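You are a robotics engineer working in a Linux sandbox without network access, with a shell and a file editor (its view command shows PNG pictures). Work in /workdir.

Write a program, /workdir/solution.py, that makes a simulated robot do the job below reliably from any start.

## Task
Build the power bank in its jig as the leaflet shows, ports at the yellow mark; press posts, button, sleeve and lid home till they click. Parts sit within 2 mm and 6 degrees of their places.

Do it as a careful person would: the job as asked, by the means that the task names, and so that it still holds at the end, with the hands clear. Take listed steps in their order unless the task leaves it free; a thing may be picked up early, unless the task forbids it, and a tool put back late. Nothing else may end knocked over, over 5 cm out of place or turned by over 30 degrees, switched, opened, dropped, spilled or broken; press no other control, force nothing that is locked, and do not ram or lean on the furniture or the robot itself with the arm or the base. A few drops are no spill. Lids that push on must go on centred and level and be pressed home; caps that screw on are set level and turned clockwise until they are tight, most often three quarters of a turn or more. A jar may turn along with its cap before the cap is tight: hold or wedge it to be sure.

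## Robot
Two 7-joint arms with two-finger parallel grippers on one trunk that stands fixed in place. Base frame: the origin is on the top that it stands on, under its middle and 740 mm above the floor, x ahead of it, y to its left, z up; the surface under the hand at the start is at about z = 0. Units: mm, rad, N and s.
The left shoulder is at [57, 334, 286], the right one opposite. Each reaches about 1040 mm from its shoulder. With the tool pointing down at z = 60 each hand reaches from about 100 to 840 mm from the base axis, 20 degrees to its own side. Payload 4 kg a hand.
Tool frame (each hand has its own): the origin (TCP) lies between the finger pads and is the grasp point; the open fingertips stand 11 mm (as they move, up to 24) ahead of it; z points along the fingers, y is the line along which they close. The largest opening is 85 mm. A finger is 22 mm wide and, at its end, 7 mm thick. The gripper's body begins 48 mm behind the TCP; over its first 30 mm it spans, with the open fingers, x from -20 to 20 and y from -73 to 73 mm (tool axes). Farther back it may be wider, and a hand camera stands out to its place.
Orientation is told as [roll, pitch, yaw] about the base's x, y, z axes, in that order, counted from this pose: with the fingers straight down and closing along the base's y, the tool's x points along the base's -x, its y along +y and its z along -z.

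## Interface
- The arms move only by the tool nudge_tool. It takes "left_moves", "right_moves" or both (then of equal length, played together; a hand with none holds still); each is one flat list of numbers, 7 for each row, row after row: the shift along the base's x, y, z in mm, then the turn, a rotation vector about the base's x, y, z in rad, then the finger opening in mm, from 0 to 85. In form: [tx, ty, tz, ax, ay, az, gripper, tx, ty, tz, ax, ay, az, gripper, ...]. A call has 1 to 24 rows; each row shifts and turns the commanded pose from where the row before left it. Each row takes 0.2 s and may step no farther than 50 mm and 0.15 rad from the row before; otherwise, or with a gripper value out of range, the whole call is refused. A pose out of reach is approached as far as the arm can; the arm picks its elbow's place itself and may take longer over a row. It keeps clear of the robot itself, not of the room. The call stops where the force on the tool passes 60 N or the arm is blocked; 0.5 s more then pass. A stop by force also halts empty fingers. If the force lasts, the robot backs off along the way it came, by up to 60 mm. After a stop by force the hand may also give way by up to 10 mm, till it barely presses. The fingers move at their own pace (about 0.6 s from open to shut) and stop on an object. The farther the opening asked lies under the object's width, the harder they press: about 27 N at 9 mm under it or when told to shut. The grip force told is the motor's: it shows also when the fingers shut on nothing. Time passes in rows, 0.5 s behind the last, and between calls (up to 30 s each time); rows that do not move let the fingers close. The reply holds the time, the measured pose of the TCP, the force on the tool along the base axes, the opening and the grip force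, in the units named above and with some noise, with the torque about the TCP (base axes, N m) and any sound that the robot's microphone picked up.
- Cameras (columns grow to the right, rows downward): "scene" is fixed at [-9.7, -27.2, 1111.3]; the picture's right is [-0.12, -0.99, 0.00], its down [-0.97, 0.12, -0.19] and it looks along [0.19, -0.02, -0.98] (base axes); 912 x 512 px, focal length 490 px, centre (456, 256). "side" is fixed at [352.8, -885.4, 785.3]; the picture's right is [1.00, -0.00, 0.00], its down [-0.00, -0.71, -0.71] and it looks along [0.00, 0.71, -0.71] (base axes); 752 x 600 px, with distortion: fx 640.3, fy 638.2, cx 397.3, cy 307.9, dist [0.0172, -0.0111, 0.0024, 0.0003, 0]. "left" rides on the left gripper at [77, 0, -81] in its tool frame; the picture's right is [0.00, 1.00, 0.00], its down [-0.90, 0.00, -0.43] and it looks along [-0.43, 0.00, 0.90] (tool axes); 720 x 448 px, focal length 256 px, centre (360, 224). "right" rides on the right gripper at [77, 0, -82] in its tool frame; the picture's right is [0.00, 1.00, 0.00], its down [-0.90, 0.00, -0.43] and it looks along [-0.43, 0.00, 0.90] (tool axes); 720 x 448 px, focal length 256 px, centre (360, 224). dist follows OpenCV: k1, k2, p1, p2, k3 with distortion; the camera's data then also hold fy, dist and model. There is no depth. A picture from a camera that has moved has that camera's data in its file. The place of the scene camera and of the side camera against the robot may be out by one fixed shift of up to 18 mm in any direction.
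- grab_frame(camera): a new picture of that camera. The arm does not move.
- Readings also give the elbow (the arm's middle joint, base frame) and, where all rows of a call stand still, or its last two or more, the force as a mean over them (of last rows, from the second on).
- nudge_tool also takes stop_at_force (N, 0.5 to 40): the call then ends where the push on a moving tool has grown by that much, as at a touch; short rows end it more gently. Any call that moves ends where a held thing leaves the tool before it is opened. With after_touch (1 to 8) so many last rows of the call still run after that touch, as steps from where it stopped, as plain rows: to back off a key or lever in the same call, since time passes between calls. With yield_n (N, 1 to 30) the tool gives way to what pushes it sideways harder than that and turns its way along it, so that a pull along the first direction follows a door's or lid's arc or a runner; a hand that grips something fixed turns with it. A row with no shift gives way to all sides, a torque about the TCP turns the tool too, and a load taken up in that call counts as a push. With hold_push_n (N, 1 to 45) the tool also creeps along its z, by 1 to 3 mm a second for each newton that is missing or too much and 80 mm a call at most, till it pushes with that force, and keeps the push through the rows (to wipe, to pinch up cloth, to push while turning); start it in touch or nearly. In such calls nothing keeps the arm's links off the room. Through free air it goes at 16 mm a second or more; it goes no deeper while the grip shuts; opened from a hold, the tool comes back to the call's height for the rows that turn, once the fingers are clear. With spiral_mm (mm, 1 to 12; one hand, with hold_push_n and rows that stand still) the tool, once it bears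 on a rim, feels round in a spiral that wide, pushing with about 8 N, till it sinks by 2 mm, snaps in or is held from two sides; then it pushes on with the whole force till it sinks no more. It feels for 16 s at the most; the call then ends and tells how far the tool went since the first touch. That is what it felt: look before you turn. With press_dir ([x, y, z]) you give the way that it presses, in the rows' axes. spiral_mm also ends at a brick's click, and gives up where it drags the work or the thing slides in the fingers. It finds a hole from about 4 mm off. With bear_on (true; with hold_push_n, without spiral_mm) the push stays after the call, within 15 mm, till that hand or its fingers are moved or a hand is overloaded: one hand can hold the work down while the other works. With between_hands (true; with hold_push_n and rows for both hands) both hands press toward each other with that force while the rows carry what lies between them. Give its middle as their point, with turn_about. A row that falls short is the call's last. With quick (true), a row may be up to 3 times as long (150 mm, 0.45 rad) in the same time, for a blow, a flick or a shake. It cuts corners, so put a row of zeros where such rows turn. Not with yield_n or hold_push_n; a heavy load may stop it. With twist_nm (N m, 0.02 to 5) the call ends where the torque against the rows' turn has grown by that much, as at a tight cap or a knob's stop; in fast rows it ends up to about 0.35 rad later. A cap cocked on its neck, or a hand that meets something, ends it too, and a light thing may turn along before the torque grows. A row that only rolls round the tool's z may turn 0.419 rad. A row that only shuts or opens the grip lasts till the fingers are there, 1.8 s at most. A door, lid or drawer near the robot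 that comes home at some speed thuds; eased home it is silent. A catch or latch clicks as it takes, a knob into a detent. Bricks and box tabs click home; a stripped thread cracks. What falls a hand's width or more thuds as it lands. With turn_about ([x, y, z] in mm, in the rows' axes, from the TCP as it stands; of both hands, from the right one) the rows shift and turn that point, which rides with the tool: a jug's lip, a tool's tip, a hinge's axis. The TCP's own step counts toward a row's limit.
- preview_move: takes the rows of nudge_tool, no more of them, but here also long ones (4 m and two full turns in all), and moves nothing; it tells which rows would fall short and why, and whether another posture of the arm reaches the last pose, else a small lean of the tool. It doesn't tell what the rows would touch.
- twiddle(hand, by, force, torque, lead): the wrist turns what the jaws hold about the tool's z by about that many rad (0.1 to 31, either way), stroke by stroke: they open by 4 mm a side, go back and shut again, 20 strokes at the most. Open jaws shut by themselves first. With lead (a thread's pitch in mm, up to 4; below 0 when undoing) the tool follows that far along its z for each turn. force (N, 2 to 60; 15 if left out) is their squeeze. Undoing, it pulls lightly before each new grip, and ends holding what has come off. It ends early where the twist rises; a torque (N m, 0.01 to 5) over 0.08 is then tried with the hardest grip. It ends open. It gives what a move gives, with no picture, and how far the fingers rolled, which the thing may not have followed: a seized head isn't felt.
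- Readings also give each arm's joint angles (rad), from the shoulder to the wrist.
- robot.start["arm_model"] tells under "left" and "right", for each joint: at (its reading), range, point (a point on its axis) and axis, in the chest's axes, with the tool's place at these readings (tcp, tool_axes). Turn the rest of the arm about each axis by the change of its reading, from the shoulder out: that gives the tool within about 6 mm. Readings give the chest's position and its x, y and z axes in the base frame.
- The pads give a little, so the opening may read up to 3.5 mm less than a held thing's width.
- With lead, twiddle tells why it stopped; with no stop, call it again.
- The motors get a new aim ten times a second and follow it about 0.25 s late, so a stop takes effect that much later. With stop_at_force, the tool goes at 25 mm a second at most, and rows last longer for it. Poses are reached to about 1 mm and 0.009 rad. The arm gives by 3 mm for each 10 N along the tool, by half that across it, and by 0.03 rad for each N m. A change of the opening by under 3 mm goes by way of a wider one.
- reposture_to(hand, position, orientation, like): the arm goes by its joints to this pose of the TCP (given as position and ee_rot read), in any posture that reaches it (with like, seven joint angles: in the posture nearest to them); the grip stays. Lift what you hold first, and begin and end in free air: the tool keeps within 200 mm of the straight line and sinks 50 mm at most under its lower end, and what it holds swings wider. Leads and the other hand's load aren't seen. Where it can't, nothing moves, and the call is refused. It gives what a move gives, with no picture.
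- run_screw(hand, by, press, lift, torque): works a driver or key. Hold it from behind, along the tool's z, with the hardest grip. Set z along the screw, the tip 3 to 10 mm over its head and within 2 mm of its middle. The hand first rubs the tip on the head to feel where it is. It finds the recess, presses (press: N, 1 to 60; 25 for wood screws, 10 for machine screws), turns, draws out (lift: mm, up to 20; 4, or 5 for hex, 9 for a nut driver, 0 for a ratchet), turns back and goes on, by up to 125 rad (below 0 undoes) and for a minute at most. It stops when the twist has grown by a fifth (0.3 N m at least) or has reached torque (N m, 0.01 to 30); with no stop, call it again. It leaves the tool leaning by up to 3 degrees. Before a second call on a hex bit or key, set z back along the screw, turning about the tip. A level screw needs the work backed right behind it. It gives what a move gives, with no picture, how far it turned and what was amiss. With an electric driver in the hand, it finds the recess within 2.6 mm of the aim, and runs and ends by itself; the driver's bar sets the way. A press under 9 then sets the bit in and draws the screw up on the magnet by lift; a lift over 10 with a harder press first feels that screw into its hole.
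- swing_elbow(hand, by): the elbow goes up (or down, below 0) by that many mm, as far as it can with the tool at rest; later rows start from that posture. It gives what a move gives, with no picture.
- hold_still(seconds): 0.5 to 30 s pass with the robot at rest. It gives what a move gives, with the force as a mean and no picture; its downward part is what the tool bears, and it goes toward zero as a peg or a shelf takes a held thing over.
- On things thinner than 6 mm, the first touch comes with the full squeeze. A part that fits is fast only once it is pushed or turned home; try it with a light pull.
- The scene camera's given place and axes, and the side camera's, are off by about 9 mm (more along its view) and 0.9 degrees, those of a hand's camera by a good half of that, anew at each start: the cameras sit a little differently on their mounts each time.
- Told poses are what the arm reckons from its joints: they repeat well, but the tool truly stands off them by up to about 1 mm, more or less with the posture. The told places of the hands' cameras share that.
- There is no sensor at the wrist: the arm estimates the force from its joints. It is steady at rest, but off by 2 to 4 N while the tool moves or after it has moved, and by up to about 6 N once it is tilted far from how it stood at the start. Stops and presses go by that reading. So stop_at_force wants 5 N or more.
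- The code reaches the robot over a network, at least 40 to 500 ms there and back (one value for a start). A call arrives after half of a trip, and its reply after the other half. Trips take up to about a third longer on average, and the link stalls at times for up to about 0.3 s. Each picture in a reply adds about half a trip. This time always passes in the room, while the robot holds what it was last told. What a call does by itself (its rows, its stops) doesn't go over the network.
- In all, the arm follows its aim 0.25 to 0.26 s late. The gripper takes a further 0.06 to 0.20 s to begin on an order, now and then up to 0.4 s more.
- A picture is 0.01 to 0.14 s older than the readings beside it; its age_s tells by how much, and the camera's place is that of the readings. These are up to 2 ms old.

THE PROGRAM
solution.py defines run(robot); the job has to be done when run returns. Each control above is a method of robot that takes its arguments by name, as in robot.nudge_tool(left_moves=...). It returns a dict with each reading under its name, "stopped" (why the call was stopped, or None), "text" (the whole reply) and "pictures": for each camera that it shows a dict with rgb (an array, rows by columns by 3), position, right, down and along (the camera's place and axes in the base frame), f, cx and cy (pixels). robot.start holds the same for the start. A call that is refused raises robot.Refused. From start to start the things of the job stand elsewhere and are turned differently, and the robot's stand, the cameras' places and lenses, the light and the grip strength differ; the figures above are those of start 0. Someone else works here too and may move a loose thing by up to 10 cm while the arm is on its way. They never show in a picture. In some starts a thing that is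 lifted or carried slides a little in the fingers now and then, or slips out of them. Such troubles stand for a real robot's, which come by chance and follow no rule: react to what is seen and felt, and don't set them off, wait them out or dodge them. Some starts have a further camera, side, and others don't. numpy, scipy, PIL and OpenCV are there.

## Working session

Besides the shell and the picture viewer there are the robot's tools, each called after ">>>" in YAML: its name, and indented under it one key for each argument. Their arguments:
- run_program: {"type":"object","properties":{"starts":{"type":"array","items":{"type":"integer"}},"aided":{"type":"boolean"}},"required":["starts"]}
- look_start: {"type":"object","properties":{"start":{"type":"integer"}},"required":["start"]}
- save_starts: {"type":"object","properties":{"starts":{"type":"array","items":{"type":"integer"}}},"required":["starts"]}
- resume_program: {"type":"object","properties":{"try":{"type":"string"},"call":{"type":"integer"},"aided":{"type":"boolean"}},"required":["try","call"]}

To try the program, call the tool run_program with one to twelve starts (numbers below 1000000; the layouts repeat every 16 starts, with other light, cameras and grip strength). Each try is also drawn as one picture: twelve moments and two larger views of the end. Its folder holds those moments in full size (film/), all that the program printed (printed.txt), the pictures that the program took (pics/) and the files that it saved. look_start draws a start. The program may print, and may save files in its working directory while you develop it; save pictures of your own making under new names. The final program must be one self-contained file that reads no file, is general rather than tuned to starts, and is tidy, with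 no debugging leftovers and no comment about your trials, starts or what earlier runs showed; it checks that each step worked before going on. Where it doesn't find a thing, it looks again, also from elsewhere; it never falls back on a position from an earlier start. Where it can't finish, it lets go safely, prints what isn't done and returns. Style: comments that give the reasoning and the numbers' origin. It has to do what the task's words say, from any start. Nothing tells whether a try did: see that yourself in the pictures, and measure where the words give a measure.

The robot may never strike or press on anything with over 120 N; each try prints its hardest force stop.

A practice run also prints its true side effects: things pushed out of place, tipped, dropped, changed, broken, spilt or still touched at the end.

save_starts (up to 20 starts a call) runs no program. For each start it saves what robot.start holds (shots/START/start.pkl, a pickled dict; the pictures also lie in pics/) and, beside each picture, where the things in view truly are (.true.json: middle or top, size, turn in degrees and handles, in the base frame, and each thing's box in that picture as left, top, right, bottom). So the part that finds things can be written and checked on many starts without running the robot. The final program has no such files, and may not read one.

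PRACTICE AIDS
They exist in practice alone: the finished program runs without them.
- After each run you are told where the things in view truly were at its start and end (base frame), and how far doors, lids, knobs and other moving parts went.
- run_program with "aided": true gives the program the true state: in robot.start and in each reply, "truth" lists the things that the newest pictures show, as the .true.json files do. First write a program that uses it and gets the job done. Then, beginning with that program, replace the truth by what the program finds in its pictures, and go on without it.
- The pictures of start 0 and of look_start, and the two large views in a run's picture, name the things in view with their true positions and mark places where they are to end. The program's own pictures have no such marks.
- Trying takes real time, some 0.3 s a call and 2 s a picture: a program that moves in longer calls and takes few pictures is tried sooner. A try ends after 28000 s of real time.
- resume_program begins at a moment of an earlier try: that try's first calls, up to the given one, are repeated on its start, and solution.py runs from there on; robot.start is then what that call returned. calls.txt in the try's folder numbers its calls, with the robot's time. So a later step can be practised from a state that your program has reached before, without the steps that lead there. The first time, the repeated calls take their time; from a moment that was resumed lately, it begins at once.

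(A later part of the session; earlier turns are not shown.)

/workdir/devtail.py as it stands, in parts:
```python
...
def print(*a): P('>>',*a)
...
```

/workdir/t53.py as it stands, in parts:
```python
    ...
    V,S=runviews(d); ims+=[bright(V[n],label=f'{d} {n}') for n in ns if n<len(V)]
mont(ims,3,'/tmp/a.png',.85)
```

>>> run_program:
  starts: [200,201,202,203,204,205,206,207,208,209,210,211]

```text
start 200: the program ran to its end; ended at 1204 s after 661 calls; force stops 0; side effects: none; picture: runs/037_start200/film.png
truly, at the start (base frame, mm): case foot middle [208.0, 236.0, 10.0], turned 0.0 degrees; minus rail middle [357.0, 222.0, 17.0], turned -90.0 degrees; deep cell spacer middle [243.0, 8.0, 14.0], turned -90.0 degrees; shallow cell spacer middle [588.0, 323.0, 6.0], turned -102.0 degrees; plus rail middle [291.0, -222.0, 17.0], turned -90.0 degrees; charging board middle [315.0, -61.0, 14.0], turned -91.0 degrees; round cell middle [471.0, 259.0, 42.0], turned 118.0 degrees; round cell middle [299.0, 188.0, 42.0], turned 30.0 degrees; round cell middle [461.0, 63.0, 42.0], turned 51.0 degrees; round cell middle [424.0, -154.0, 42.0], turned -69.0 degrees; round cell middle [401.0, -232.0, 42.0], turned -103.0 degrees; round cell middle [138.0, -250.0, 34.0], turned -153.0 degrees; brass post middle [465.0, 352.0, 53.0], turned -90.0 degrees; brass post middle [465.0, -352.0, 53.0], turned -90.0 degrees; push button middle [568.0, -244.0, 5.0], turned -53.0 degrees; case sleeve middle [489.0, -222.0, 52.0], turned -90.0 degrees
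truly, at the end (base frame, mm): case foot middle [381.0, 0.0, 27.0], turned 90.0 degrees; minus rail middle [381.0, 1.0, 34.0], turned -90.0 degrees; deep cell spacer middle [381.0, 0.0, 46.0], turned -90.0 degrees; shallow cell spacer middle [381.0, 0.0, 97.0], turned 90.0 degrees; plus rail middle [381.0, 0.0, 106.0], turned -90.0 degrees; charging board middle [381.0, 1.0, 114.0], turned -90.0 degrees; round cell middle [381.0, -11.0, 70.0], turned 43.0 degrees; round cell middle [380.0, -33.0, 70.0], turned -30.0 degrees; round cell middle [381.0, 55.0, 70.0], turned -9.0 degrees; round cell middle [381.0, 11.0, 70.0], turned -9.0 degrees; round cell middle [381.0, 33.0, 70.0], turned -28.0 degrees; round cell middle [381.0, -55.0, 70.0], turned 72.0 degrees; brass post middle [381.0, 73.0, 69.0], turned 180.0 degrees; brass post middle [381.0, -73.0, 69.0], turned 0.0 degrees; push button middle [381.0, -47.0, 117.0], turned -68.0 degrees; case sleeve middle [381.0, 0.0, 72.0], turned -90.0 degrees
The power bank is built.

start 201: the program ran to its end; ended at 1210 s after 700 calls; force stops 0; side effects: none; picture: runs/037_start201/film.png
truly, at the start (base frame, mm): case foot middle [638.0, 319.0, 5.0], turned -66.0 degrees; minus rail middle [357.0, 222.0, 17.0], turned -90.0 degrees; deep cell spacer middle [466.0, 57.0, 18.0], turned 85.0 degrees; shallow cell spacer middle [177.0, 207.0, 6.0], turned 94.0 degrees; plus rail middle [291.0, -222.0, 17.0], turned -90.0 degrees; charging board middle [234.0, -24.0, 12.0], turned -126.0 degrees; round cell middle [496.0, 301.0, 42.0], turned -114.0 degrees; round cell middle [299.0, 152.0, 42.0], turned -135.0 degrees; round cell middle [306.0, 432.0, 10.0], turned -178.0 degrees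; round cell middle [589.0, -331.0, 34.0], turned 125.0 degrees; round cell middle [385.0, -445.0, 34.0], turned -13.0 degrees; round cell middle [209.0, -154.0, 34.0], turned -149.0 degrees; brass post middle [465.0, 352.0, 53.0], turned -90.0 degrees; brass post middle [465.0, -352.0, 53.0], turned -90.0 degrees; push button middle [488.0, -104.0, 13.0], turned -178.0 degrees; case sleeve middle [489.0, -222.0, 52.0], turned -90.0 degrees
truly, at the end (base frame, mm): case foot middle [381.0, 1.0, 27.0], turned -90.0 degrees; minus rail middle [381.0, 1.0, 34.0], turned -90.0 degrees; deep cell spacer middle [381.0, 1.0, 46.0], turned 90.0 degrees; shallow cell spacer middle [381.0, 1.0, 97.0], turned -90.0 degrees; plus rail middle [381.0, 1.0, 106.0], turned -90.0 degrees; charging board middle [381.0, 1.0, 114.0], turned -90.0 degrees; round cell middle [381.0, 34.0, 70.0], turned 156.0 degrees; round cell middle [381.0, -11.0, 70.0], turned 166.0 degrees; round cell middle [382.0, -54.0, 70.0], turned 95.0 degrees; round cell middle [381.0, 12.0, 70.0], turned -146.0 degrees; round cell middle [381.0, 56.0, 70.0], turned 92.0 degrees; brass post middle [381.0, 74.0, 69.0], turned -180.0 degrees; brass post middle [381.0, -72.0, 69.0], turned 0.0 degrees; push button middle [381.0, -47.0, 117.0], turned 180.0 degrees; case sleeve middle [381.0, 1.0, 72.0], turned -90.0 degrees; case lid middle [381.0, 1.0, 117.0], turned -90.0 degrees
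The power bank is built.

start 202: the program ran to its end; ended at 1197 s after 749 calls; force stops 0; side effects: none; picture: runs/037_start202/film.png
truly, at the start (base frame, mm): case foot middle [141.0, 60.0, 5.0], turned 85.0 degrees; minus rail middle [307.0, 122.0, 17.0], turned -90.0 degrees; deep cell spacer middle [373.0, 122.0, 18.0], turned -90.0 degrees; shallow cell spacer middle [520.0, 170.0, 11.0], turned -8.0 degrees; plus rail middle [241.0, -322.0, 17.0], turned -90.0 degrees; charging board middle [392.0, -503.0, 6.0], turned 177.0 degrees; round cell middle [155.0, 209.0, 34.0], turned -104.0 degrees; round cell middle [461.0, 330.0, 34.0], turned -87.0 degrees; round cell middle [583.0, 233.0, 34.0], turned 30.0 degrees; round cell middle [118.0, -176.0, 34.0], turned -121.0 degrees; round cell middle [391.0, -198.0, 42.0], turned -176.0 degrees; round cell middle [321.0, -232.0, 42.0], turned 99.0 degrees; brass post middle [415.0, 252.0, 53.0], turned -90.0 degrees; brass post middle [415.0, -452.0, 53.0], turned -90.0 degrees; push button middle [267.0, -55.0, 13.0], turned 81.0 degrees; case sleeve middle [439.0, -322.0, 52.0], turned -90.0 degrees
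truly, at the end (base frame, mm): case foot middle [331.0, -99.0, 27.0], turned 90.0 degrees; minus rail middle [331.0, -99.0, 34.0], turned -90.0 degrees; deep cell spacer middle [331.0, -99.0, 46.0], turned -90.0 degrees; shallow cell spacer middle [331.0, -99.0, 97.0], turned -90.0 degrees; plus rail middle [331.0, -99.0, 106.0], turned -90.0 degrees; charging board middle [331.0, -100.0, 114.0], turned -90.0 degrees; round cell middle [331.0, -154.0, 70.0], turned 101.0 degrees; round cell middle [331.0, -66.0, 70.0], turned -163.0 degrees; round cell middle [332.0, -88.0, 70.0], turned -45.0 degrees; round cell middle [331.0, -133.0, 70.0], turned -106.0 degrees; round cell middle [331.0, -44.0, 70.0], turned -116.0 degrees; round cell middle [331.0, -110.0, 70.0], turned 169.0 degrees; brass post middle [331.0, -172.0, 69.0], turned -167.0 degrees; brass post middle [331.0, -26.0, 69.0], turned 14.0 degrees; push button middle [331.0, -148.0, 117.0], turned 20.0 degrees; case sleeve middle [331.0, -99.0, 72.0], turned -90.0 degrees
cell: the cell has slipped out of the fingers
shallow spacer: the shallow spacer has slipped out of the fingers
The power bank is built.

start 203: the program ran to its end; ended at 1109 s after 675 calls; force stops 0; side effects: none; picture: runs/037_start203/film.png
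truly, at the start (base frame, mm): case foot middle [191.0, 272.0, 13.0], turned -90.0 degrees; minus rail middle [257.0, 272.0, 17.0], turned -90.0 degrees; deep cell spacer middle [377.0, 152.0, 18.0], turned 98.0 degrees; shallow cell spacer middle [84.0, 113.0, 6.0], turned -95.0 degrees; plus rail middle [191.0, -172.0, 17.0], turned -90.0 degrees; charging board middle [257.0, -172.0, 21.0], turned -90.0 degrees; round cell middle [399.0, 330.0, 42.0], turned -110.0 degrees; round cell middle [418.0, 404.0, 42.0], turned 100.0 degrees; round cell middle [321.0, 197.0, 42.0], turned -157.0 degrees; round cell middle [120.0, -129.0, 34.0], turned -135.0 degrees; round cell middle [89.0, -234.0, 34.0], turned -150.0 degrees; round cell middle [394.0, -401.0, 34.0], turned -69.0 degrees; brass post middle [365.0, 402.0, 53.0], turned -90.0 degrees; brass post middle [365.0, -302.0, 53.0], turned -90.0 degrees; push button middle [180.0, -8.0, 13.0], turned 89.0 degrees; case sleeve middle [389.0, -172.0, 52.0], turned -90.0 degrees
truly, at the end (base frame, mm): case foot middle [280.0, 50.0, 27.0], turned 90.0 degrees; minus rail middle [280.0, 50.0, 34.0], turned -90.0 degrees; deep cell spacer middle [281.0, 49.0, 46.0], turned 90.0 degrees; shallow cell spacer middle [281.0, 49.0, 97.0], turned -90.0 degrees; plus rail middle [281.0, 49.0, 106.0], turned -90.0 degrees; charging board middle [281.0, 49.0, 114.0], turned -90.0 degrees; round cell middle [281.0, 104.0, 70.0], turned 160.0 degrees; round cell middle [281.0, 82.0, 70.0], turned -6.0 degrees; round cell middle [281.0, 38.0, 70.0], turned 143.0 degrees; round cell middle [281.0, -5.0, 70.0], turned -135.0 degrees; round cell middle [281.0, 61.0, 70.0], turned 35.0 degrees; brass post middle [280.0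, 123.0, 69.0], turned 165.0 degrees; brass post middle [280.0, -23.0, 69.0], turned 0.0 degrees; push button middle [281.0, 1.0, 117.0], turned 74.0 degrees; case sleeve middle [280.0, 50.0, 72.0], turned -90.0 degrees; case lid middle [280.0, 50.0, 117.0], turned -90.0 degrees
deep spacer: the deep spacer is not where it was seen
The power bank is built.

start 204: the program ran to its end; ended at 1050 s after 695 calls; force stops 0; side effects: none; picture: runs/037_start204/film.png
truly, at the start (base frame, mm): case foot middle [213.0, 288.0, 13.0], turned 47.0 degrees; minus rail middle [307.0, 272.0, 17.0], turned -90.0 degrees; deep cell spacer middle [202.0, 49.0, 18.0], turned -31.0 degrees; shallow cell spacer middle [578.0, 358.0, 6.0], turned -136.0 degrees; plus rail middle [241.0, -172.0, 17.0], turned -90.0 degrees; charging board middle [161.0, -138.0, 11.0], turned -52.0 degrees; round cell middle [171.0, 166.0, 34.0], turned -31.0 degrees; round cell middle [240.0, 133.0, 42.0], turned 77.0 degrees; round cell middle [396.0, 297.0, 42.0], turned -13.0 degrees; round cell middle [244.0, -367.0, 34.0], turned 103.0 degrees; round cell middle [291.0, -103.0, 42.0], turned 11.0 degrees; round cell middle [410.0, -27.0, 42.0], turned 16.0 degrees; brass post middle [415.0, 402.0, 53.0], turned -90.0 degrees; brass post middle [415.0, -302.0, 53.0], turned -90.0 degrees; push button middle [454.0, -124.0, 13.0], turned 147.0 degrees; case sleeve middle [550.0, -307.0, 44.0], turned 79.0 degrees
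truly, at the end (base frame, mm): case foot middle [331.0, 50.0, 27.0], turned -90.0 degrees; minus rail middle [331.0, 50.0, 34.0], turned -90.0 degrees; deep cell spacer middle [331.0, 50.0, 46.0], turned -90.0 degrees; shallow cell spacer middle [331.0, 50.0, 97.0], turned -90.0 degrees; plus rail middle [331.0, 50.0, 106.0], turned -90.0 degrees; charging board middle [331.0, 50.0, 114.0], turned -90.0 degrees; round cell middle [332.0, 82.0, 70.0], turned -103.0 degrees; round cell middle [331.0, -5.0, 70.0], turned -150.0 degrees; round cell middle [331.0, 61.0, 70.0], turned 56.0 degrees; round cell middle [331.0, 105.0, 70.0], turned 61.0 degrees; brass post middle [331.0, 123.0, 69.0], turned 165.0 degrees; brass post middle [331.0, -23.0, 69.0], turned -12.0 degrees; push button middle [331.0, 2.0, 117.0], turned -168.0 degrees; case sleeve middle [331.0, 50.0, 72.0], turned 90.0 degrees; case lid middle [331.0, 50.0, 117.0], turned -90.0 degrees; teal t-shirt middle [273.0, -572.0, 44.0], its own corners (two of the hem, then the upper outer ends) [[367.0, -564.0, 3.0], [263.0, -591.0, 2.0], [354.0, -444.0, 12.0], [342.0, -632.0, 1.0]], the middle of its top edge [163.0, -541.0, 4.0], 12% lying open
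shallow spacer: the shallow spacer is not where it was seen
The power bank is built.

start 205: the program ran to its end; ended at 975 s after 657 calls; force stops 0; side effects: none; picture: runs/037_start205/film.png
truly, at the start (base frame, mm): case foot middle [241.0, 335.0, 12.0], turned -21.0 degrees; minus rail middle [357.0, 222.0, 17.0], turned -90.0 degrees; deep cell spacer middle [204.0, -8.0, 10.0], turned -99.0 degrees; shallow cell spacer middle [489.0, 222.0, 14.0], turned -90.0 degrees; plus rail middle [291.0, -222.0, 17.0], turned -90.0 degrees; charging board middle [235.0, -322.0, 6.0], turned -92.0 degrees; round cell middle [448.0, 202.0, 42.0], turned 53.0 degrees; round cell middle [207.0, 241.0, 34.0], turned 45.0 degrees; round cell middle [630.0, 289.0, 34.0], turned 114.0 degrees; round cell middle [458.0, -85.0, 42.0], turned -10.0 degrees; round cell middle [213.0, -211.0, 34.0], turned -37.0 degrees; round cell middle [301.0, -440.0, 34.0], turned 103.0 degrees; brass post middle [465.0, 352.0, 53.0], turned -90.0 degrees; brass post middle [465.0, -352.0, 53.0], turned -90.0 degrees; push button middle [339.0, -234.0, 13.0], turned 162.0 degrees; case sleeve middle [570.0, -300.0, 49.0], turned 50.0 degrees
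truly, at the end (base frame, mm): case foot middle [381.0, 1.0, 27.0], turned -90.0 degrees; minus rail middle [381.0, 1.0, 34.0], turned -90.0 degrees; deep cell spacer middle [381.0, 1.0, 46.0], turned -90.0 degrees; shallow cell spacer middle [381.0, 1.0, 97.0], turned -90.0 degrees; plus rail middle [381.0, 1.0, 106.0], turned -90.0 degrees; charging board middle [381.0, 1.0, 114.0], turned -90.0 degrees; round cell middle [381.0, 33.0, 70.0], turned -22.0 degrees; round cell middle [381.0, -55.0, 70.0], turned 166.0 degrees; round cell middle [381.0, 11.0, 70.0], turned -21.0 degrees; round cell middle [381.0, 56.0, 70.0], turned 50.0 degrees; round cell middle [381.0, -32.0, 70.0], turned -67.0 degrees; round cell middle [382.0, -10.0, 70.0], turned -137.0 degrees; brass post middle [381.0, 74.0, 69.0], turned -180.0 degrees; brass post middle [381.0, -72.0, 69.0], turned 0.0 degrees; push button middle [381.0, -47.0, 117.0], turned -123.0 degrees; case sleeve middle [381.0, 1.0, 72.0], turned -90.0 degrees
The power bank is built.

start 206: the program ran to its end; ended at 996 s after 658 calls; force stops 0; side effects: none; picture: runs/037_start206/film.png
truly, at the start (base frame, mm): case foot middle [179.0, 249.0, 10.0], turned -117.0 degrees; minus rail middle [307.0, 272.0, 17.0], turned -90.0 degrees; deep cell spacer middle [373.0, 272.0, 18.0], turned -90.0 degrees; shallow cell spacer middle [439.0, 272.0, 14.0], turned -90.0 degrees; plus rail middle [241.0, -172.0, 17.0], turned -90.0 degrees; charging board middle [449.0, 38.0, 14.0], turned 92.0 degrees; round cell middle [584.0, 351.0, 34.0], turned 132.0 degrees; round cell middle [187.0, 396.0, 34.0], turned 66.0 degrees; round cell middle [241.0, 101.0, 42.0], turned 57.0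 degrees; round cell middle [360.0, -254.0, 42.0], turned -150.0 degrees; round cell middle [467.0, -293.0, 42.0], turned 161.0 degrees; round cell middle [231.0, -365.0, 34.0], turned -100.0 degrees; brass post middle [415.0, 402.0, 53.0], turned -90.0 degrees; brass post middle [415.0, -302.0, 53.0], turned -90.0 degrees; push button middle [468.0, -27.0, 13.0], turned -82.0 degrees; case sleeve middle [532.0, -232.0, 49.0], turned 174.0 degrees
truly, at the end (base frame, mm): case foot middle [331.0, 50.0, 27.0], turned -90.0 degrees; minus rail middle [331.0, 49.0, 34.0], turned -90.0 degrees; deep cell spacer middle [331.0, 49.0, 46.0], turned -90.0 degrees; shallow cell spacer middle [331.0, 49.0, 97.0], turned -90.0 degrees; plus rail middle [331.0, 49.0, 106.0], turned -90.0 degrees; charging board middle [331.0, 50.0, 114.0], turned -90.0 degrees; round cell middle [331.0, 104.0, 70.0], turned 42.0 degrees; round cell middle [331.0, -5.0, 70.0], turned 141.0 degrees; round cell middle [331.0, 39.0, 70.0], turned 12.0 degrees; round cell middle [331.0, 60.0, 70.0], turned -75.0 degrees; round cell middle [331.0, 83.0, 70.0], turned -140.0 degrees; round cell middle [331.0, 16.0, 70.0], turned -175.0 degrees; brass post middle [331.0, 123.0, 69.0], turned 165.0 degrees; brass post middle [331.0, -23.0, 69.0], turned 0.0 degrees; push button middle [331.0, 2.0, 117.0], turned -52.0 degrees; case sleeve middle [331.0, 50.0, 72.0], turned -90.0 degrees
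The power bank is built.

start 207: the program ran to its end; ended at 1329 s after 694 calls; force stops 0; side effects: none; picture: runs/037_start207/film.png
truly, at the start (base frame, mm): case foot middle [251.0, 76.0, 13.0], turned 33.0 degrees; minus rail middle [357.0, 222.0, 17.0], turned -90.0 degrees; deep cell spacer middle [423.0, 222.0, 18.0], turned -90.0 degrees; shallow cell spacer middle [489.0, 222.0, 14.0], turned -90.0 degrees; plus rail middle [291.0, -222.0, 17.0], turned -90.0 degrees; charging board middle [401.0, -232.0, 18.0], turned 37.0 degrees; round cell middle [221.0, 278.0, 34.0], turned 52.0 degrees; round cell middle [242.0, 339.0, 34.0], turned -38.0 degrees; round cell middle [353.0, 422.0, 9.0], turned 2.0 degrees; round cell middle [195.0, -398.0, 34.0], turned 142.0 degrees; round cell middle [233.0, -190.0, 34.0], turned 101.0 degrees; round cell middle [624.0, -348.0, 34.0], turned -168.0 degrees; brass post middle [465.0, 352.0, 53.0], turned -90.0 degrees; brass post middle [465.0, -352.0, 53.0], turned -90.0 degrees; push button middle [549.0, 309.0, 5.0], turned -121.0 degrees; case sleeve middle [244.0, -71.0, 51.0], turned -148.0 degrees
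truly, at the end (base frame, mm): case foot middle [381.0, 1.0, 27.0], turned 90.0 degrees; minus rail middle [381.0, 1.0, 34.0], turned -90.0 degrees; deep cell spacer middle [381.0, 0.0, 46.0], turned -90.0 degrees; shallow cell spacer middle [381.0, 0.0, 97.0], turned -90.0 degrees; plus rail middle [381.0, 0.0, 106.0], turned -90.0 degrees; charging board middle [381.0, 0.0, 114.0], turned -90.0 degrees; round cell middle [382.0, -11.0, 70.0], turned 157.0 degrees; round cell middle [382.0, 12.0, 70.0], turned 52.0 degrees; round cell middle [382.0, -55.0, 70.0], turned -84.0 degrees; round cell middle [382.0, -33.0, 70.0], turned 81.0 degrees; round cell middle [381.0, 33.0, 70.0], turned 86.0 degrees; round cell middle [381.0, 56.0, 70.0], turned -78.0 degrees; brass post middle [381.0, 74.0, 69.0], turned -180.0 degrees; brass post middle [381.0, -72.0, 69.0], turned 0.0 degrees; push button middle [381.0, -48.0, 117.0], turned 148.0 degrees; case sleeve middle [381.0, 1.0, 72.0], turned -90.0 degrees
The power bank is built.

start 208: the program ran to its end; ended at 1415 s after 781 calls; force stops 0; side effects: none; picture: runs/037_start208/film.png
truly, at the start (base frame, mm): case foot middle [151.0, 155.0, 10.0], turned -177.0 degrees; minus rail middle [307.0, 122.0, 17.0], turned -90.0 degrees; deep cell spacer middle [373.0, 122.0, 18.0], turned -90.0 degrees; shallow cell spacer middle [583.0, 218.0, 6.0], turned -103.0 degrees; plus rail middle [241.0, -322.0, 17.0], turned -90.0 degrees; charging board middle [212.0, -357.0, 14.0], turned 88.0 degrees; round cell middle [168.0, 248.0, 9.0], turned 90.0 degrees; round cell middle [447.0, 81.0, 42.0], turned -7.0 degrees; round cell middle [170.0, 111.0, 34.0], turned -153.0 degrees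; round cell middle [375.0, -405.0, 42.0], turned 142.0 degrees; round cell middle [397.0, -547.0, 34.0], turned 110.0 degrees; round cell middle [409.0, -169.0, 42.0], turned -97.0 degrees; brass post middle [415.0, 252.0, 53.0], turned -90.0 degrees; brass post middle [415.0, -452.0, 53.0], turned -90.0 degrees; push button middle [181.0, -101.0, 5.0], turned 18.0 degrees; case sleeve middle [526.0, -412.0, 49.0], turned 7.0 degrees
truly, at the end (base frame, mm): case foot middle [330.0, -100.0, 27.0], turned -90.0 degrees; minus rail middle [331.0, -100.0, 34.0], turned -90.0 degrees; deep cell spacer middle [331.0, -100.0, 46.0], turned -90.0 degrees; shallow cell spacer middle [331.0, -100.0, 97.0], turned 90.0 degrees; plus rail middle [331.0, -100.0, 106.0], turned -90.0 degrees; charging board middle [331.0, -100.0, 114.0], turned -90.0 degrees; round cell middle [331.0, -156.0, 70.0], turned 78.0 degrees; round cell middle [331.0, -112.0, 70.0], turned -68.0 degrees; round cell middle [331.0, -133.0, 70.0], turned -138.0 degrees; round cell middle [331.0, -89.0, 70.0], turned -101.0 degrees; round cell middle [331.0, -67.0, 70.0], turned -130.0 degrees; round cell middle [331.0, -45.0, 70.0], turned -159.0 degrees; brass post middle [330.0, -173.0, 69.0], turned -164.0 degrees; brass post middle [331.0, -27.0, 69.0], turned 15.0 degrees; push button middle [330.0, -148.0, 117.0], turned -42.0 degrees; case sleeve middle [330.0, -100.0, 72.0], turned 90.0 degrees
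cell: the right arm was stopped (stopped (right hand): the held thing left the tool; the commanded pose is now the measured one)
cell: the right arm was stopped (stopped (right hand): the held thing left the tool; the commanded pose is now the measured one)
The power bank is built.

start 209: the program ran to its end; ended at 1422 s after 795 calls; force stops 0; side effects: none; picture: runs/037_start209/film.png
truly, at the start (base frame, mm): case foot middle [244.0, 241.0, 12.0], turned 10.0 degrees; minus rail middle [357.0, 222.0, 17.0], turned -90.0 degrees; deep cell spacer middle [423.0, 222.0, 18.0], turned -90.0 degrees; shallow cell spacer middle [482.0, 228.0, 14.0], turned 89.0 degrees; plus rail middle [291.0, -222.0, 17.0], turned -90.0 degrees; charging board middle [249.0, -426.0, 6.0], turned -176.0 degrees; round cell middle [259.0, 112.0, 42.0], turned 124.0 degrees; round cell middle [322.0, 425.0, 9.0], turned -180.0 degrees; round cell middle [305.0, 131.0, 42.0], turned -81.0 degrees; round cell middle [393.0, -415.0, 34.0], turned 152.0 degrees; round cell middle [607.0, -335.0, 34.0], turned -157.0 degrees; round cell middle [455.0, -96.0, 42.0], turned 171.0 degrees; brass post middle [465.0, 352.0, 53.0], turned -90.0 degrees; brass post middle [465.0, -352.0, 53.0], turned -90.0 degrees; push button middle [219.0, 97.0, 5.0], turned 147.0 degrees; case sleeve middle [402.0, -280.0, 52.0], turned -11.0 degrees
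truly, at the end (base frame, mm): case foot middle [381.0, -1.0, 27.0], turned 90.0 degrees; minus rail middle [381.0, 0.0, 34.0], turned -90.0 degrees; deep cell spacer middle [381.0, -1.0, 46.0], turned -90.0 degrees; shallow cell spacer middle [381.0, -1.0, 97.0], turned 90.0 degrees; plus rail middle [381.0, -1.0, 106.0], turned -90.0 degrees; charging board middle [381.0, -1.0, 114.0], turned -90.0 degrees; round cell middle [382.0, -34.0, 70.0], turned 76.0 degrees; round cell middle [382.0, -57.0, 70.0], turned -13.0 degrees; round cell middle [382.0, -12.0, 70.0], turned -113.0 degrees; round cell middle [381.0, 32.0, 70.0], turned -102.0 degrees; round cell middle [382.0, 10.0, 70.0], turned -67.0 degrees; round cell middle [382.0, 54.0, 70.0], turned -129.0 degrees; brass post middle [381.0, 72.0, 69.0], turned 180.0 degrees; brass post middle [381.0, -74.0, 69.0], turned 12.0 degrees; push button middle [381.0, -49.0, 117.0], turned 163.0 degrees; case sleeve middle [381.0, -1.0, 72.0], turned 90.0 degrees
cell: the cell has slipped out of the fingers
cell: the left arm was stopped (stopped (left hand): the held thing left the tool; the commanded pose is now the measured one)
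sleeve: the sleeve has slipped out of the fingers
The power bank is built.

start 210: the program ran to its end; ended at 1168 s after 694 calls; force stops 0; side effects: none; picture: runs/037_start210/film.png
truly, at the start (base frame, mm): case foot middle [241.0, 272.0, 13.0], turned -90.0 degrees; minus rail middle [307.0, 272.0, 17.0], turned -90.0 degrees; deep cell spacer middle [454.0, 458.0, 12.0], turned -177.0 degrees; shallow cell spacer middle [439.0, 272.0, 14.0], turned -90.0 degrees; plus rail middle [241.0, -172.0, 17.0], turned -90.0 degrees; charging board middle [183.0, -81.0, 11.0], turned -100.0 degrees; round cell middle [224.0, 427.0, 42.0], turned 125.0 degrees; round cell middle [172.0, 234.0, 34.0], turned -70.0 degrees; round cell middle [207.0, 385.0, 42.0], turned 120.0 degrees; round cell middle [411.0, -361.0, 34.0], turned -171.0 degrees; round cell middle [333.0, -111.0, 42.0], turned 58.0 degrees; round cell middle [449.0, -261.0, 42.0], turned -173.0 degrees; brass post middle [415.0, 402.0, 53.0], turned -90.0 degrees; brass post middle [415.0, -302.0, 53.0], turned -90.0 degrees; push button middle [224.0, 111.0, 13.0], turned 72.0 degrees; case sleeve middle [454.0, -43.0, 52.0], turned 96.0 degrees
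truly, at the end (base frame, mm): case foot middle [331.0, 50.0, 27.0], turned -90.0 degrees; minus rail middle [331.0, 50.0, 34.0], turned -90.0 degrees; deep cell spacer middle [331.0, 49.0, 46.0], turned -90.0 degrees; shallow cell spacer middle [331.0, 49.0, 97.0], turned -90.0 degrees; plus rail middle [331.0, 49.0, 106.0], turned -90.0 degrees; charging board middle [331.0, 49.0, 114.0], turned -90.0 degrees; round cell middle [331.0, 38.0, 70.0], turned -10.0 degrees; round cell middle [331.0, -6.0, 70.0], turned 61.0 degrees; round cell middle [331.0, 16.0, 70.0], turned 15.0 degrees; round cell middle [331.0, 82.0, 70.0], turned -79.0 degrees; round cell middle [331.0, 105.0, 70.0], turned 102.0 degrees; round cell middle [331.0, 60.0, 70.0], turned -101.0 degrees; brass post middle [331.0, 123.0, 69.0], turned 167.0 degrees; brass post middle [331.0, -23.0, 69.0], turned 0.0 degrees; push button middle [331.0, 1.0, 117.0], turned 86.0 degrees; case sleeve middle [331.0, 50.0, 72.0], turned 90.0 degrees
The power bank is built.

start 211: the program ran to its end; ended at 1229 s after 738 calls; force stops 0; side effects: none; picture: runs/037_start211/film.png
truly, at the start (base frame, mm): case foot middle [291.0, 222.0, 13.0], turned -90.0 degrees; minus rail middle [357.0, 222.0, 17.0], turned -90.0 degrees; deep cell spacer middle [423.0, 222.0, 18.0], turned -90.0 degrees; shallow cell spacer middle [489.0, 222.0, 14.0], turned -90.0 degrees; plus rail middle [291.0, -222.0, 17.0], turned -90.0 degrees; charging board middle [281.0, -424.0, 6.0], turned -22.0 degrees; round cell middle [205.0, 155.0, 34.0], turned -170.0 degrees; round cell middle [502.0, 75.0, 42.0], turned 176.0 degrees; round cell middle [646.0, 300.0, 34.0], turned 169.0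 degrees; round cell middle [199.0, -332.0, 34.0], turned 171.0 degrees; round cell middle [424.0, -419.0, 34.0], turned 4.0 degrees; round cell middle [501.0, -364.0, 42.0], turned 83.0 degrees; brass post middle [465.0, 352.0, 53.0], turned -90.0 degrees; brass post middle [465.0, -352.0, 53.0], turned -90.0 degrees; push button middle [318.0, -117.0, 13.0], turned -135.0 degrees; case sleeve middle [185.0, -26.0, 15.0], turned 80.0 degrees
truly, at the end (base frame, mm): case foot middle [381.0, 0.0, 27.0], turned -90.0 degrees; minus rail middle [381.0, -1.0, 34.0], turned -90.0 degrees; deep cell spacer middle [381.0, -1.0, 46.0], turned -90.0 degrees; shallow cell spacer middle [381.0, -1.0, 97.0], turned -90.0 degrees; plus rail middle [381.0, -1.0, 106.0], turned -90.0 degrees; charging board middle [381.0, -1.0, 114.0], turned -90.0 degrees; round cell middle [380.0, -34.0, 70.0], turned -155.0 degrees; round cell middle [380.0, 10.0, 70.0], turned 120.0 degrees; round cell middle [380.0, -12.0, 70.0], turned 79.0 degrees; round cell middle [381.0, -56.0, 70.0], turned 81.0 degrees; round cell middle [381.0, 55.0, 70.0], turned 109.0 degrees; round cell middle [381.0, 32.0, 70.0], turned 173.0 degrees; brass post middle [381.0, 73.0, 69.0], turned 34.0 degrees; brass post middle [381.0, -73.0, 69.0], turned 0.0 degrees; push button middle [381.0, -49.0, 117.0], turned -121.0 degrees; case sleeve middle [381.0, 0.0, 72.0], turned 90.0 degrees
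foot: the foot has slipped out of the fingers
post: the left arm was stopped (stopped (left hand): the held thing left the tool; the commanded pose is now the measured one)
shallow spacer: the shallow spacer is not where it was seen
The power bank is built.
```

```bash
cd /workdir && cp solution.py /tmp/solution_037.py && ls runs/037_start200 runs/037_start200/film; python - <<'E'
from PIL import Image
import glob
print(Image.open('/workdir/runs/037_start200/film.png').size)
for f in sorted(glob.glob('/workdir/runs/037_start200/film/*'))[-4:]: print(f,Image.open(f).size)
E
ls runs/037_start200/pics | tail -4; tail -12 runs/037_start200/calls.txt | cut -c1-250
```

```text
runs/037_start200:
calls.txt
film
film.png
pics
printed.txt
solution.py

runs/037_start200/film:
00_0s.png
01_48s.png
02_91s.png
03_118s.png
04_211s.png
05_292s.png
06_407s.png
07_565s.png
08_780s.png
09_916s.png
10_1069s.png
11_1204s.png
(1280, 1000)
/workdir/runs/037_start200/film/08_780s.png (640, 400)
/workdir/runs/037_start200/film/09_916s.png (640, 400)
/workdir/runs/037_start200/film/10_1069s.png (640, 400)
/workdir/runs/037_start200/film/11_1204s.png (640, 400)
702_right.json
702_right.png
710_right.json
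710_right.png
650 1182.8 s nudge_tool
651 1184.3 s nudge_tool
652 1185.8 s nudge_tool
653 1187.3 s nudge_tool
654 1188.8 s nudge_tool
655 1190.8 s nudge_tool
656 1191.2 s grab_frame
657 1193.6 s nudge_tool
658 1195.5 s nudge_tool
659 1197.3 s nudge_tool
660 1198.8 s nudge_tool
661 1204.1 s reposture_to
```

View /workdir/runs/037_start209/film.png

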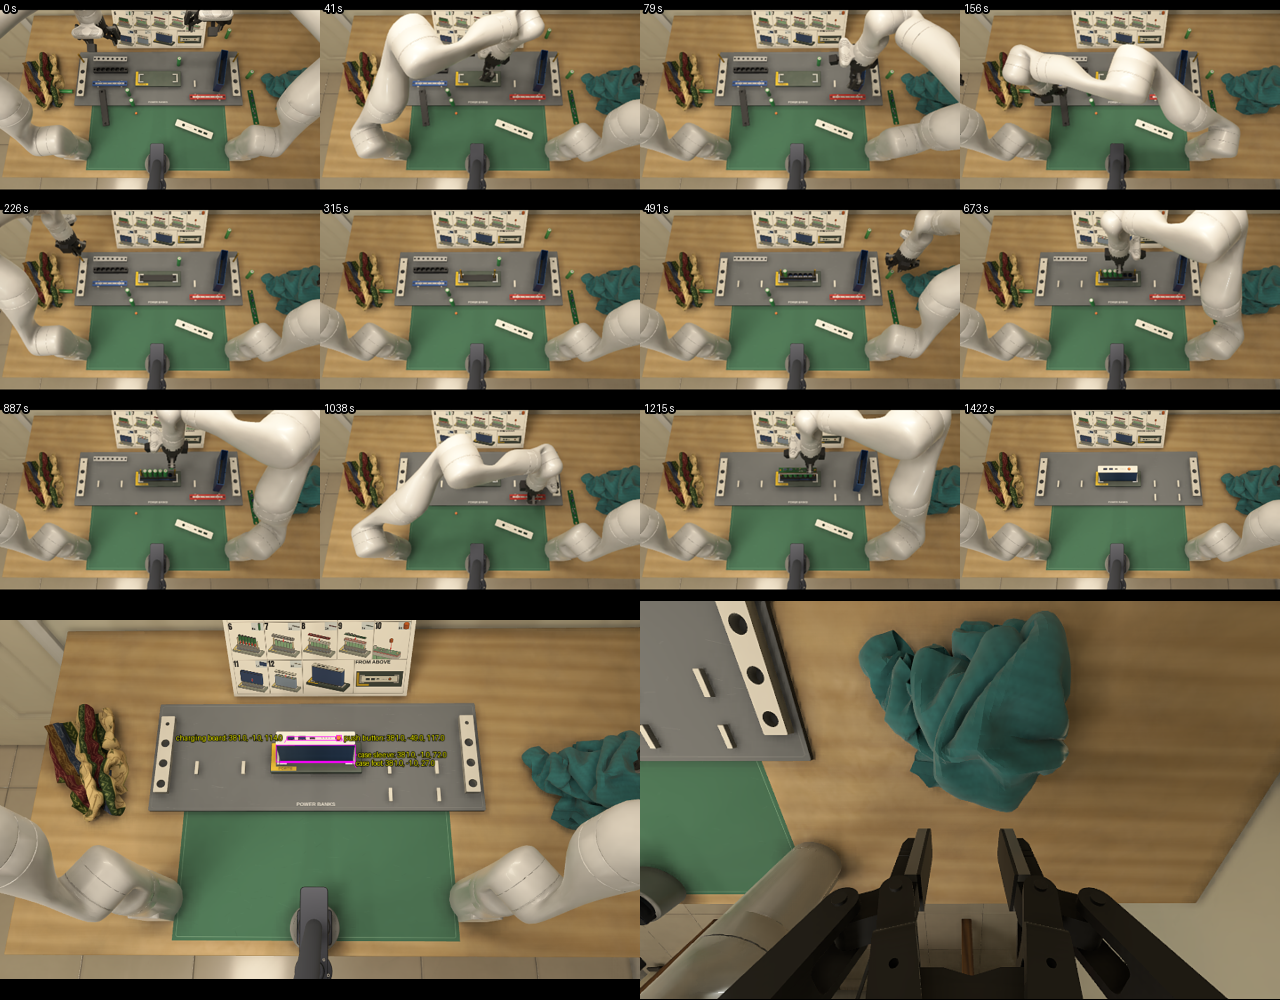

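```bash
cd /workdir && cat > ends.py <<'E'
import glob,sys,cv2,numpy as np
T=[]
for d in sorted(glob.glob(f'/workdir/runs/{sys.argv[1]}_start*')):
    im=cv2.imread(sorted(glob.glob(d+'/film/*.png'))[-1]); f=im.astype(int)
    m=((f[...,0]>f[...,2]+8)&(f[...,0]>f[...,1]+6)&(f.sum(2)<260)).astype(np.uint8); m[:95]=0; m[:,:230]=0; m[:,430:]=0; m[260:]=0
    y,x=np.unravel_index(cv2.blur(m.astype(np.float32),(70,12)).argmax(),m.shape)
    c=cv2.resize(im[y-34:y+30,x-62:x+62],None,fx=3.4,fy=3.4,interpolation=cv2.INTER_CUBIC); c=((c/255.)**.75*255).astype(np.uint8)
    cv2.putText(c,d.split('start')[1],(4,16),0,.55,(0,255,255),1); T.append(c)
while len(T)%3: T.append(0*T[0])
cv2.imwrite('/tmp/a.png',np.vstack([np.hstack(T[i:i+3]) for i in range(0,len(T),3)]))
E
python ends.py 037
```

```text
(no output)
```

View /tmp/a.png

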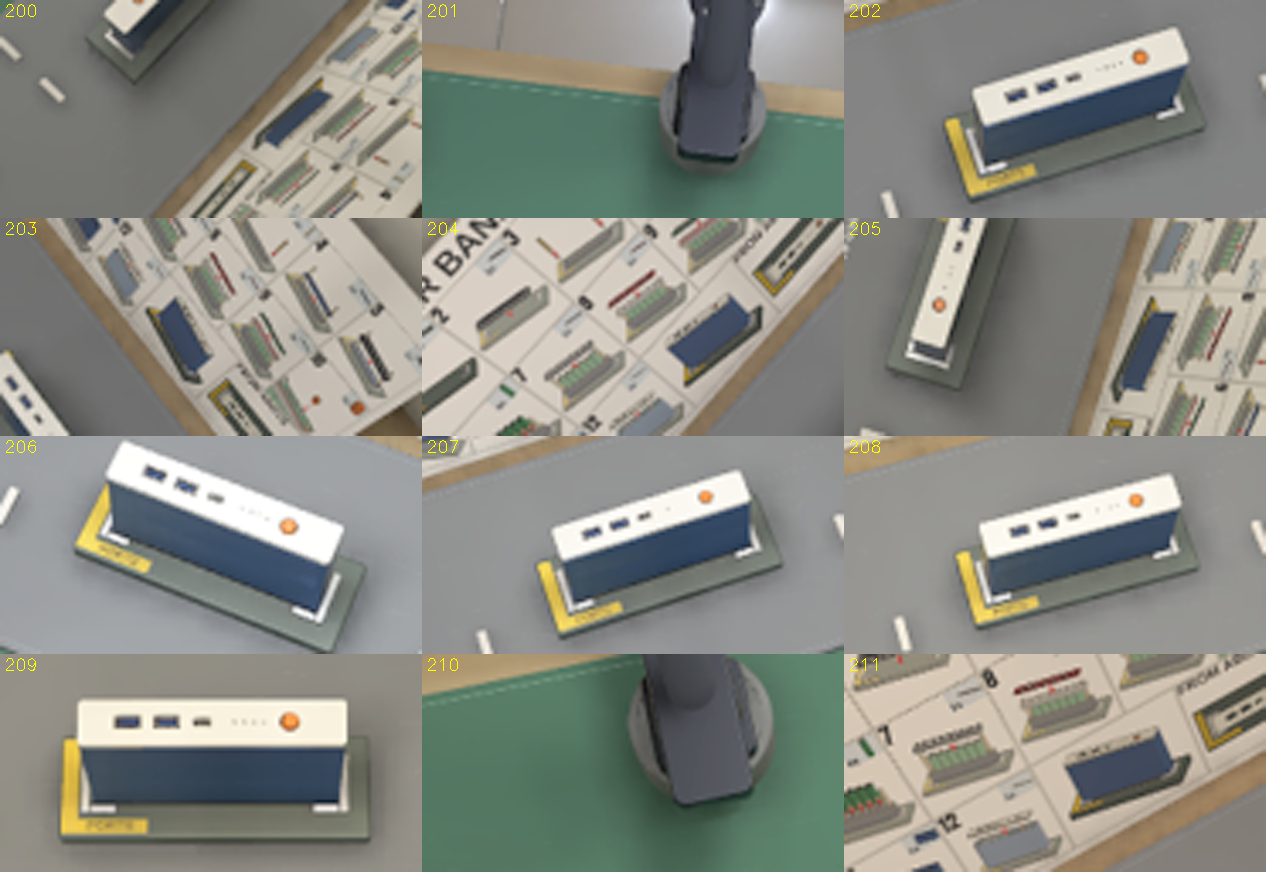

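```bash
cd /workdir && cat > ends.py <<'E'
import glob,sys,cv2,numpy as np
T=[]
for d in sorted(glob.glob(f'/workdir/runs/{sys.argv[1]}_start*')):
    if sys.argv[2:] and d.split('start')[1] not in sys.argv[2:]: continue
    F=sorted(glob.glob(d+'/film/*.png')); im=cv2.imread(F[-1]); f=im.astype(np.float32)
    m=np.min([np.abs(f-cv2.imread(x)).sum(2) for x in F[:5]],axis=0)
    y,x=np.unravel_index(cv2.GaussianBlur(m,(0,0),14).argmax(),m.shape)
    c=cv2.resize(cv2.getRectSubPix(im,(150,130),(float(x),float(y))),None,fx=2.2,fy=2.2,interpolation=cv2.INTER_CUBIC); c=((c/255.)**.75*255).astype(np.uint8)
    cv2.putText(c,d.split('start')[1],(4,16),0,.55,(0,255,255),1); T.append(c)
while len(T)%4: T.append(0*T[0])
cv2.imwrite('/tmp/a.png',np.vstack([np.hstack(T[i:i+4]) for i in range(0,len(T),4)]))
E
python ends.py 037 200 201 203 204 205 210 211
```

```text
(no output)
```

View /tmp/a.png

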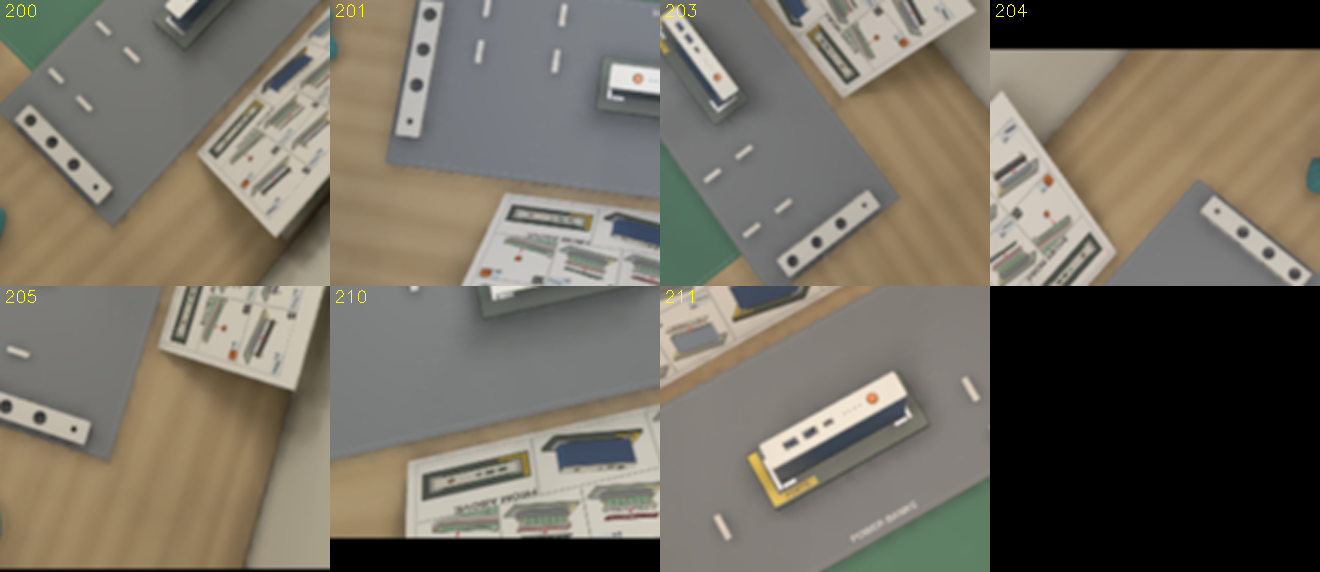

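```bash
cd /workdir && cat > ends.py <<'E'
import glob,sys,cv2,numpy as np
T=[]
for d in sorted(glob.glob(f'/workdir/runs/{sys.argv[1]}_start*')):
    if sys.argv[2:] and d.split('start')[1] not in sys.argv[2:]: continue
    im=cv2.imread(sorted(glob.glob(d+'/film/*.png'))[-1])
    c=cv2.resize(im[60:340,170:470],None,fx=1.5,fy=1.5,interpolation=cv2.INTER_CUBIC); c=((c/255.)**.75*255).astype(np.uint8)
    cv2.putText(c,d.split('start')[1],(4,16),0,.55,(0,255,255),1); T.append(c)
while len(T)%3: T.append(0*T[0])
cv2.imwrite('/tmp/a.png',np.vstack([np.hstack(T[i:i+3]) for i in range(0,len(T),3)]))
E
python ends.py 037 200 201 203 204 205 210
```

```text
(no output)
```

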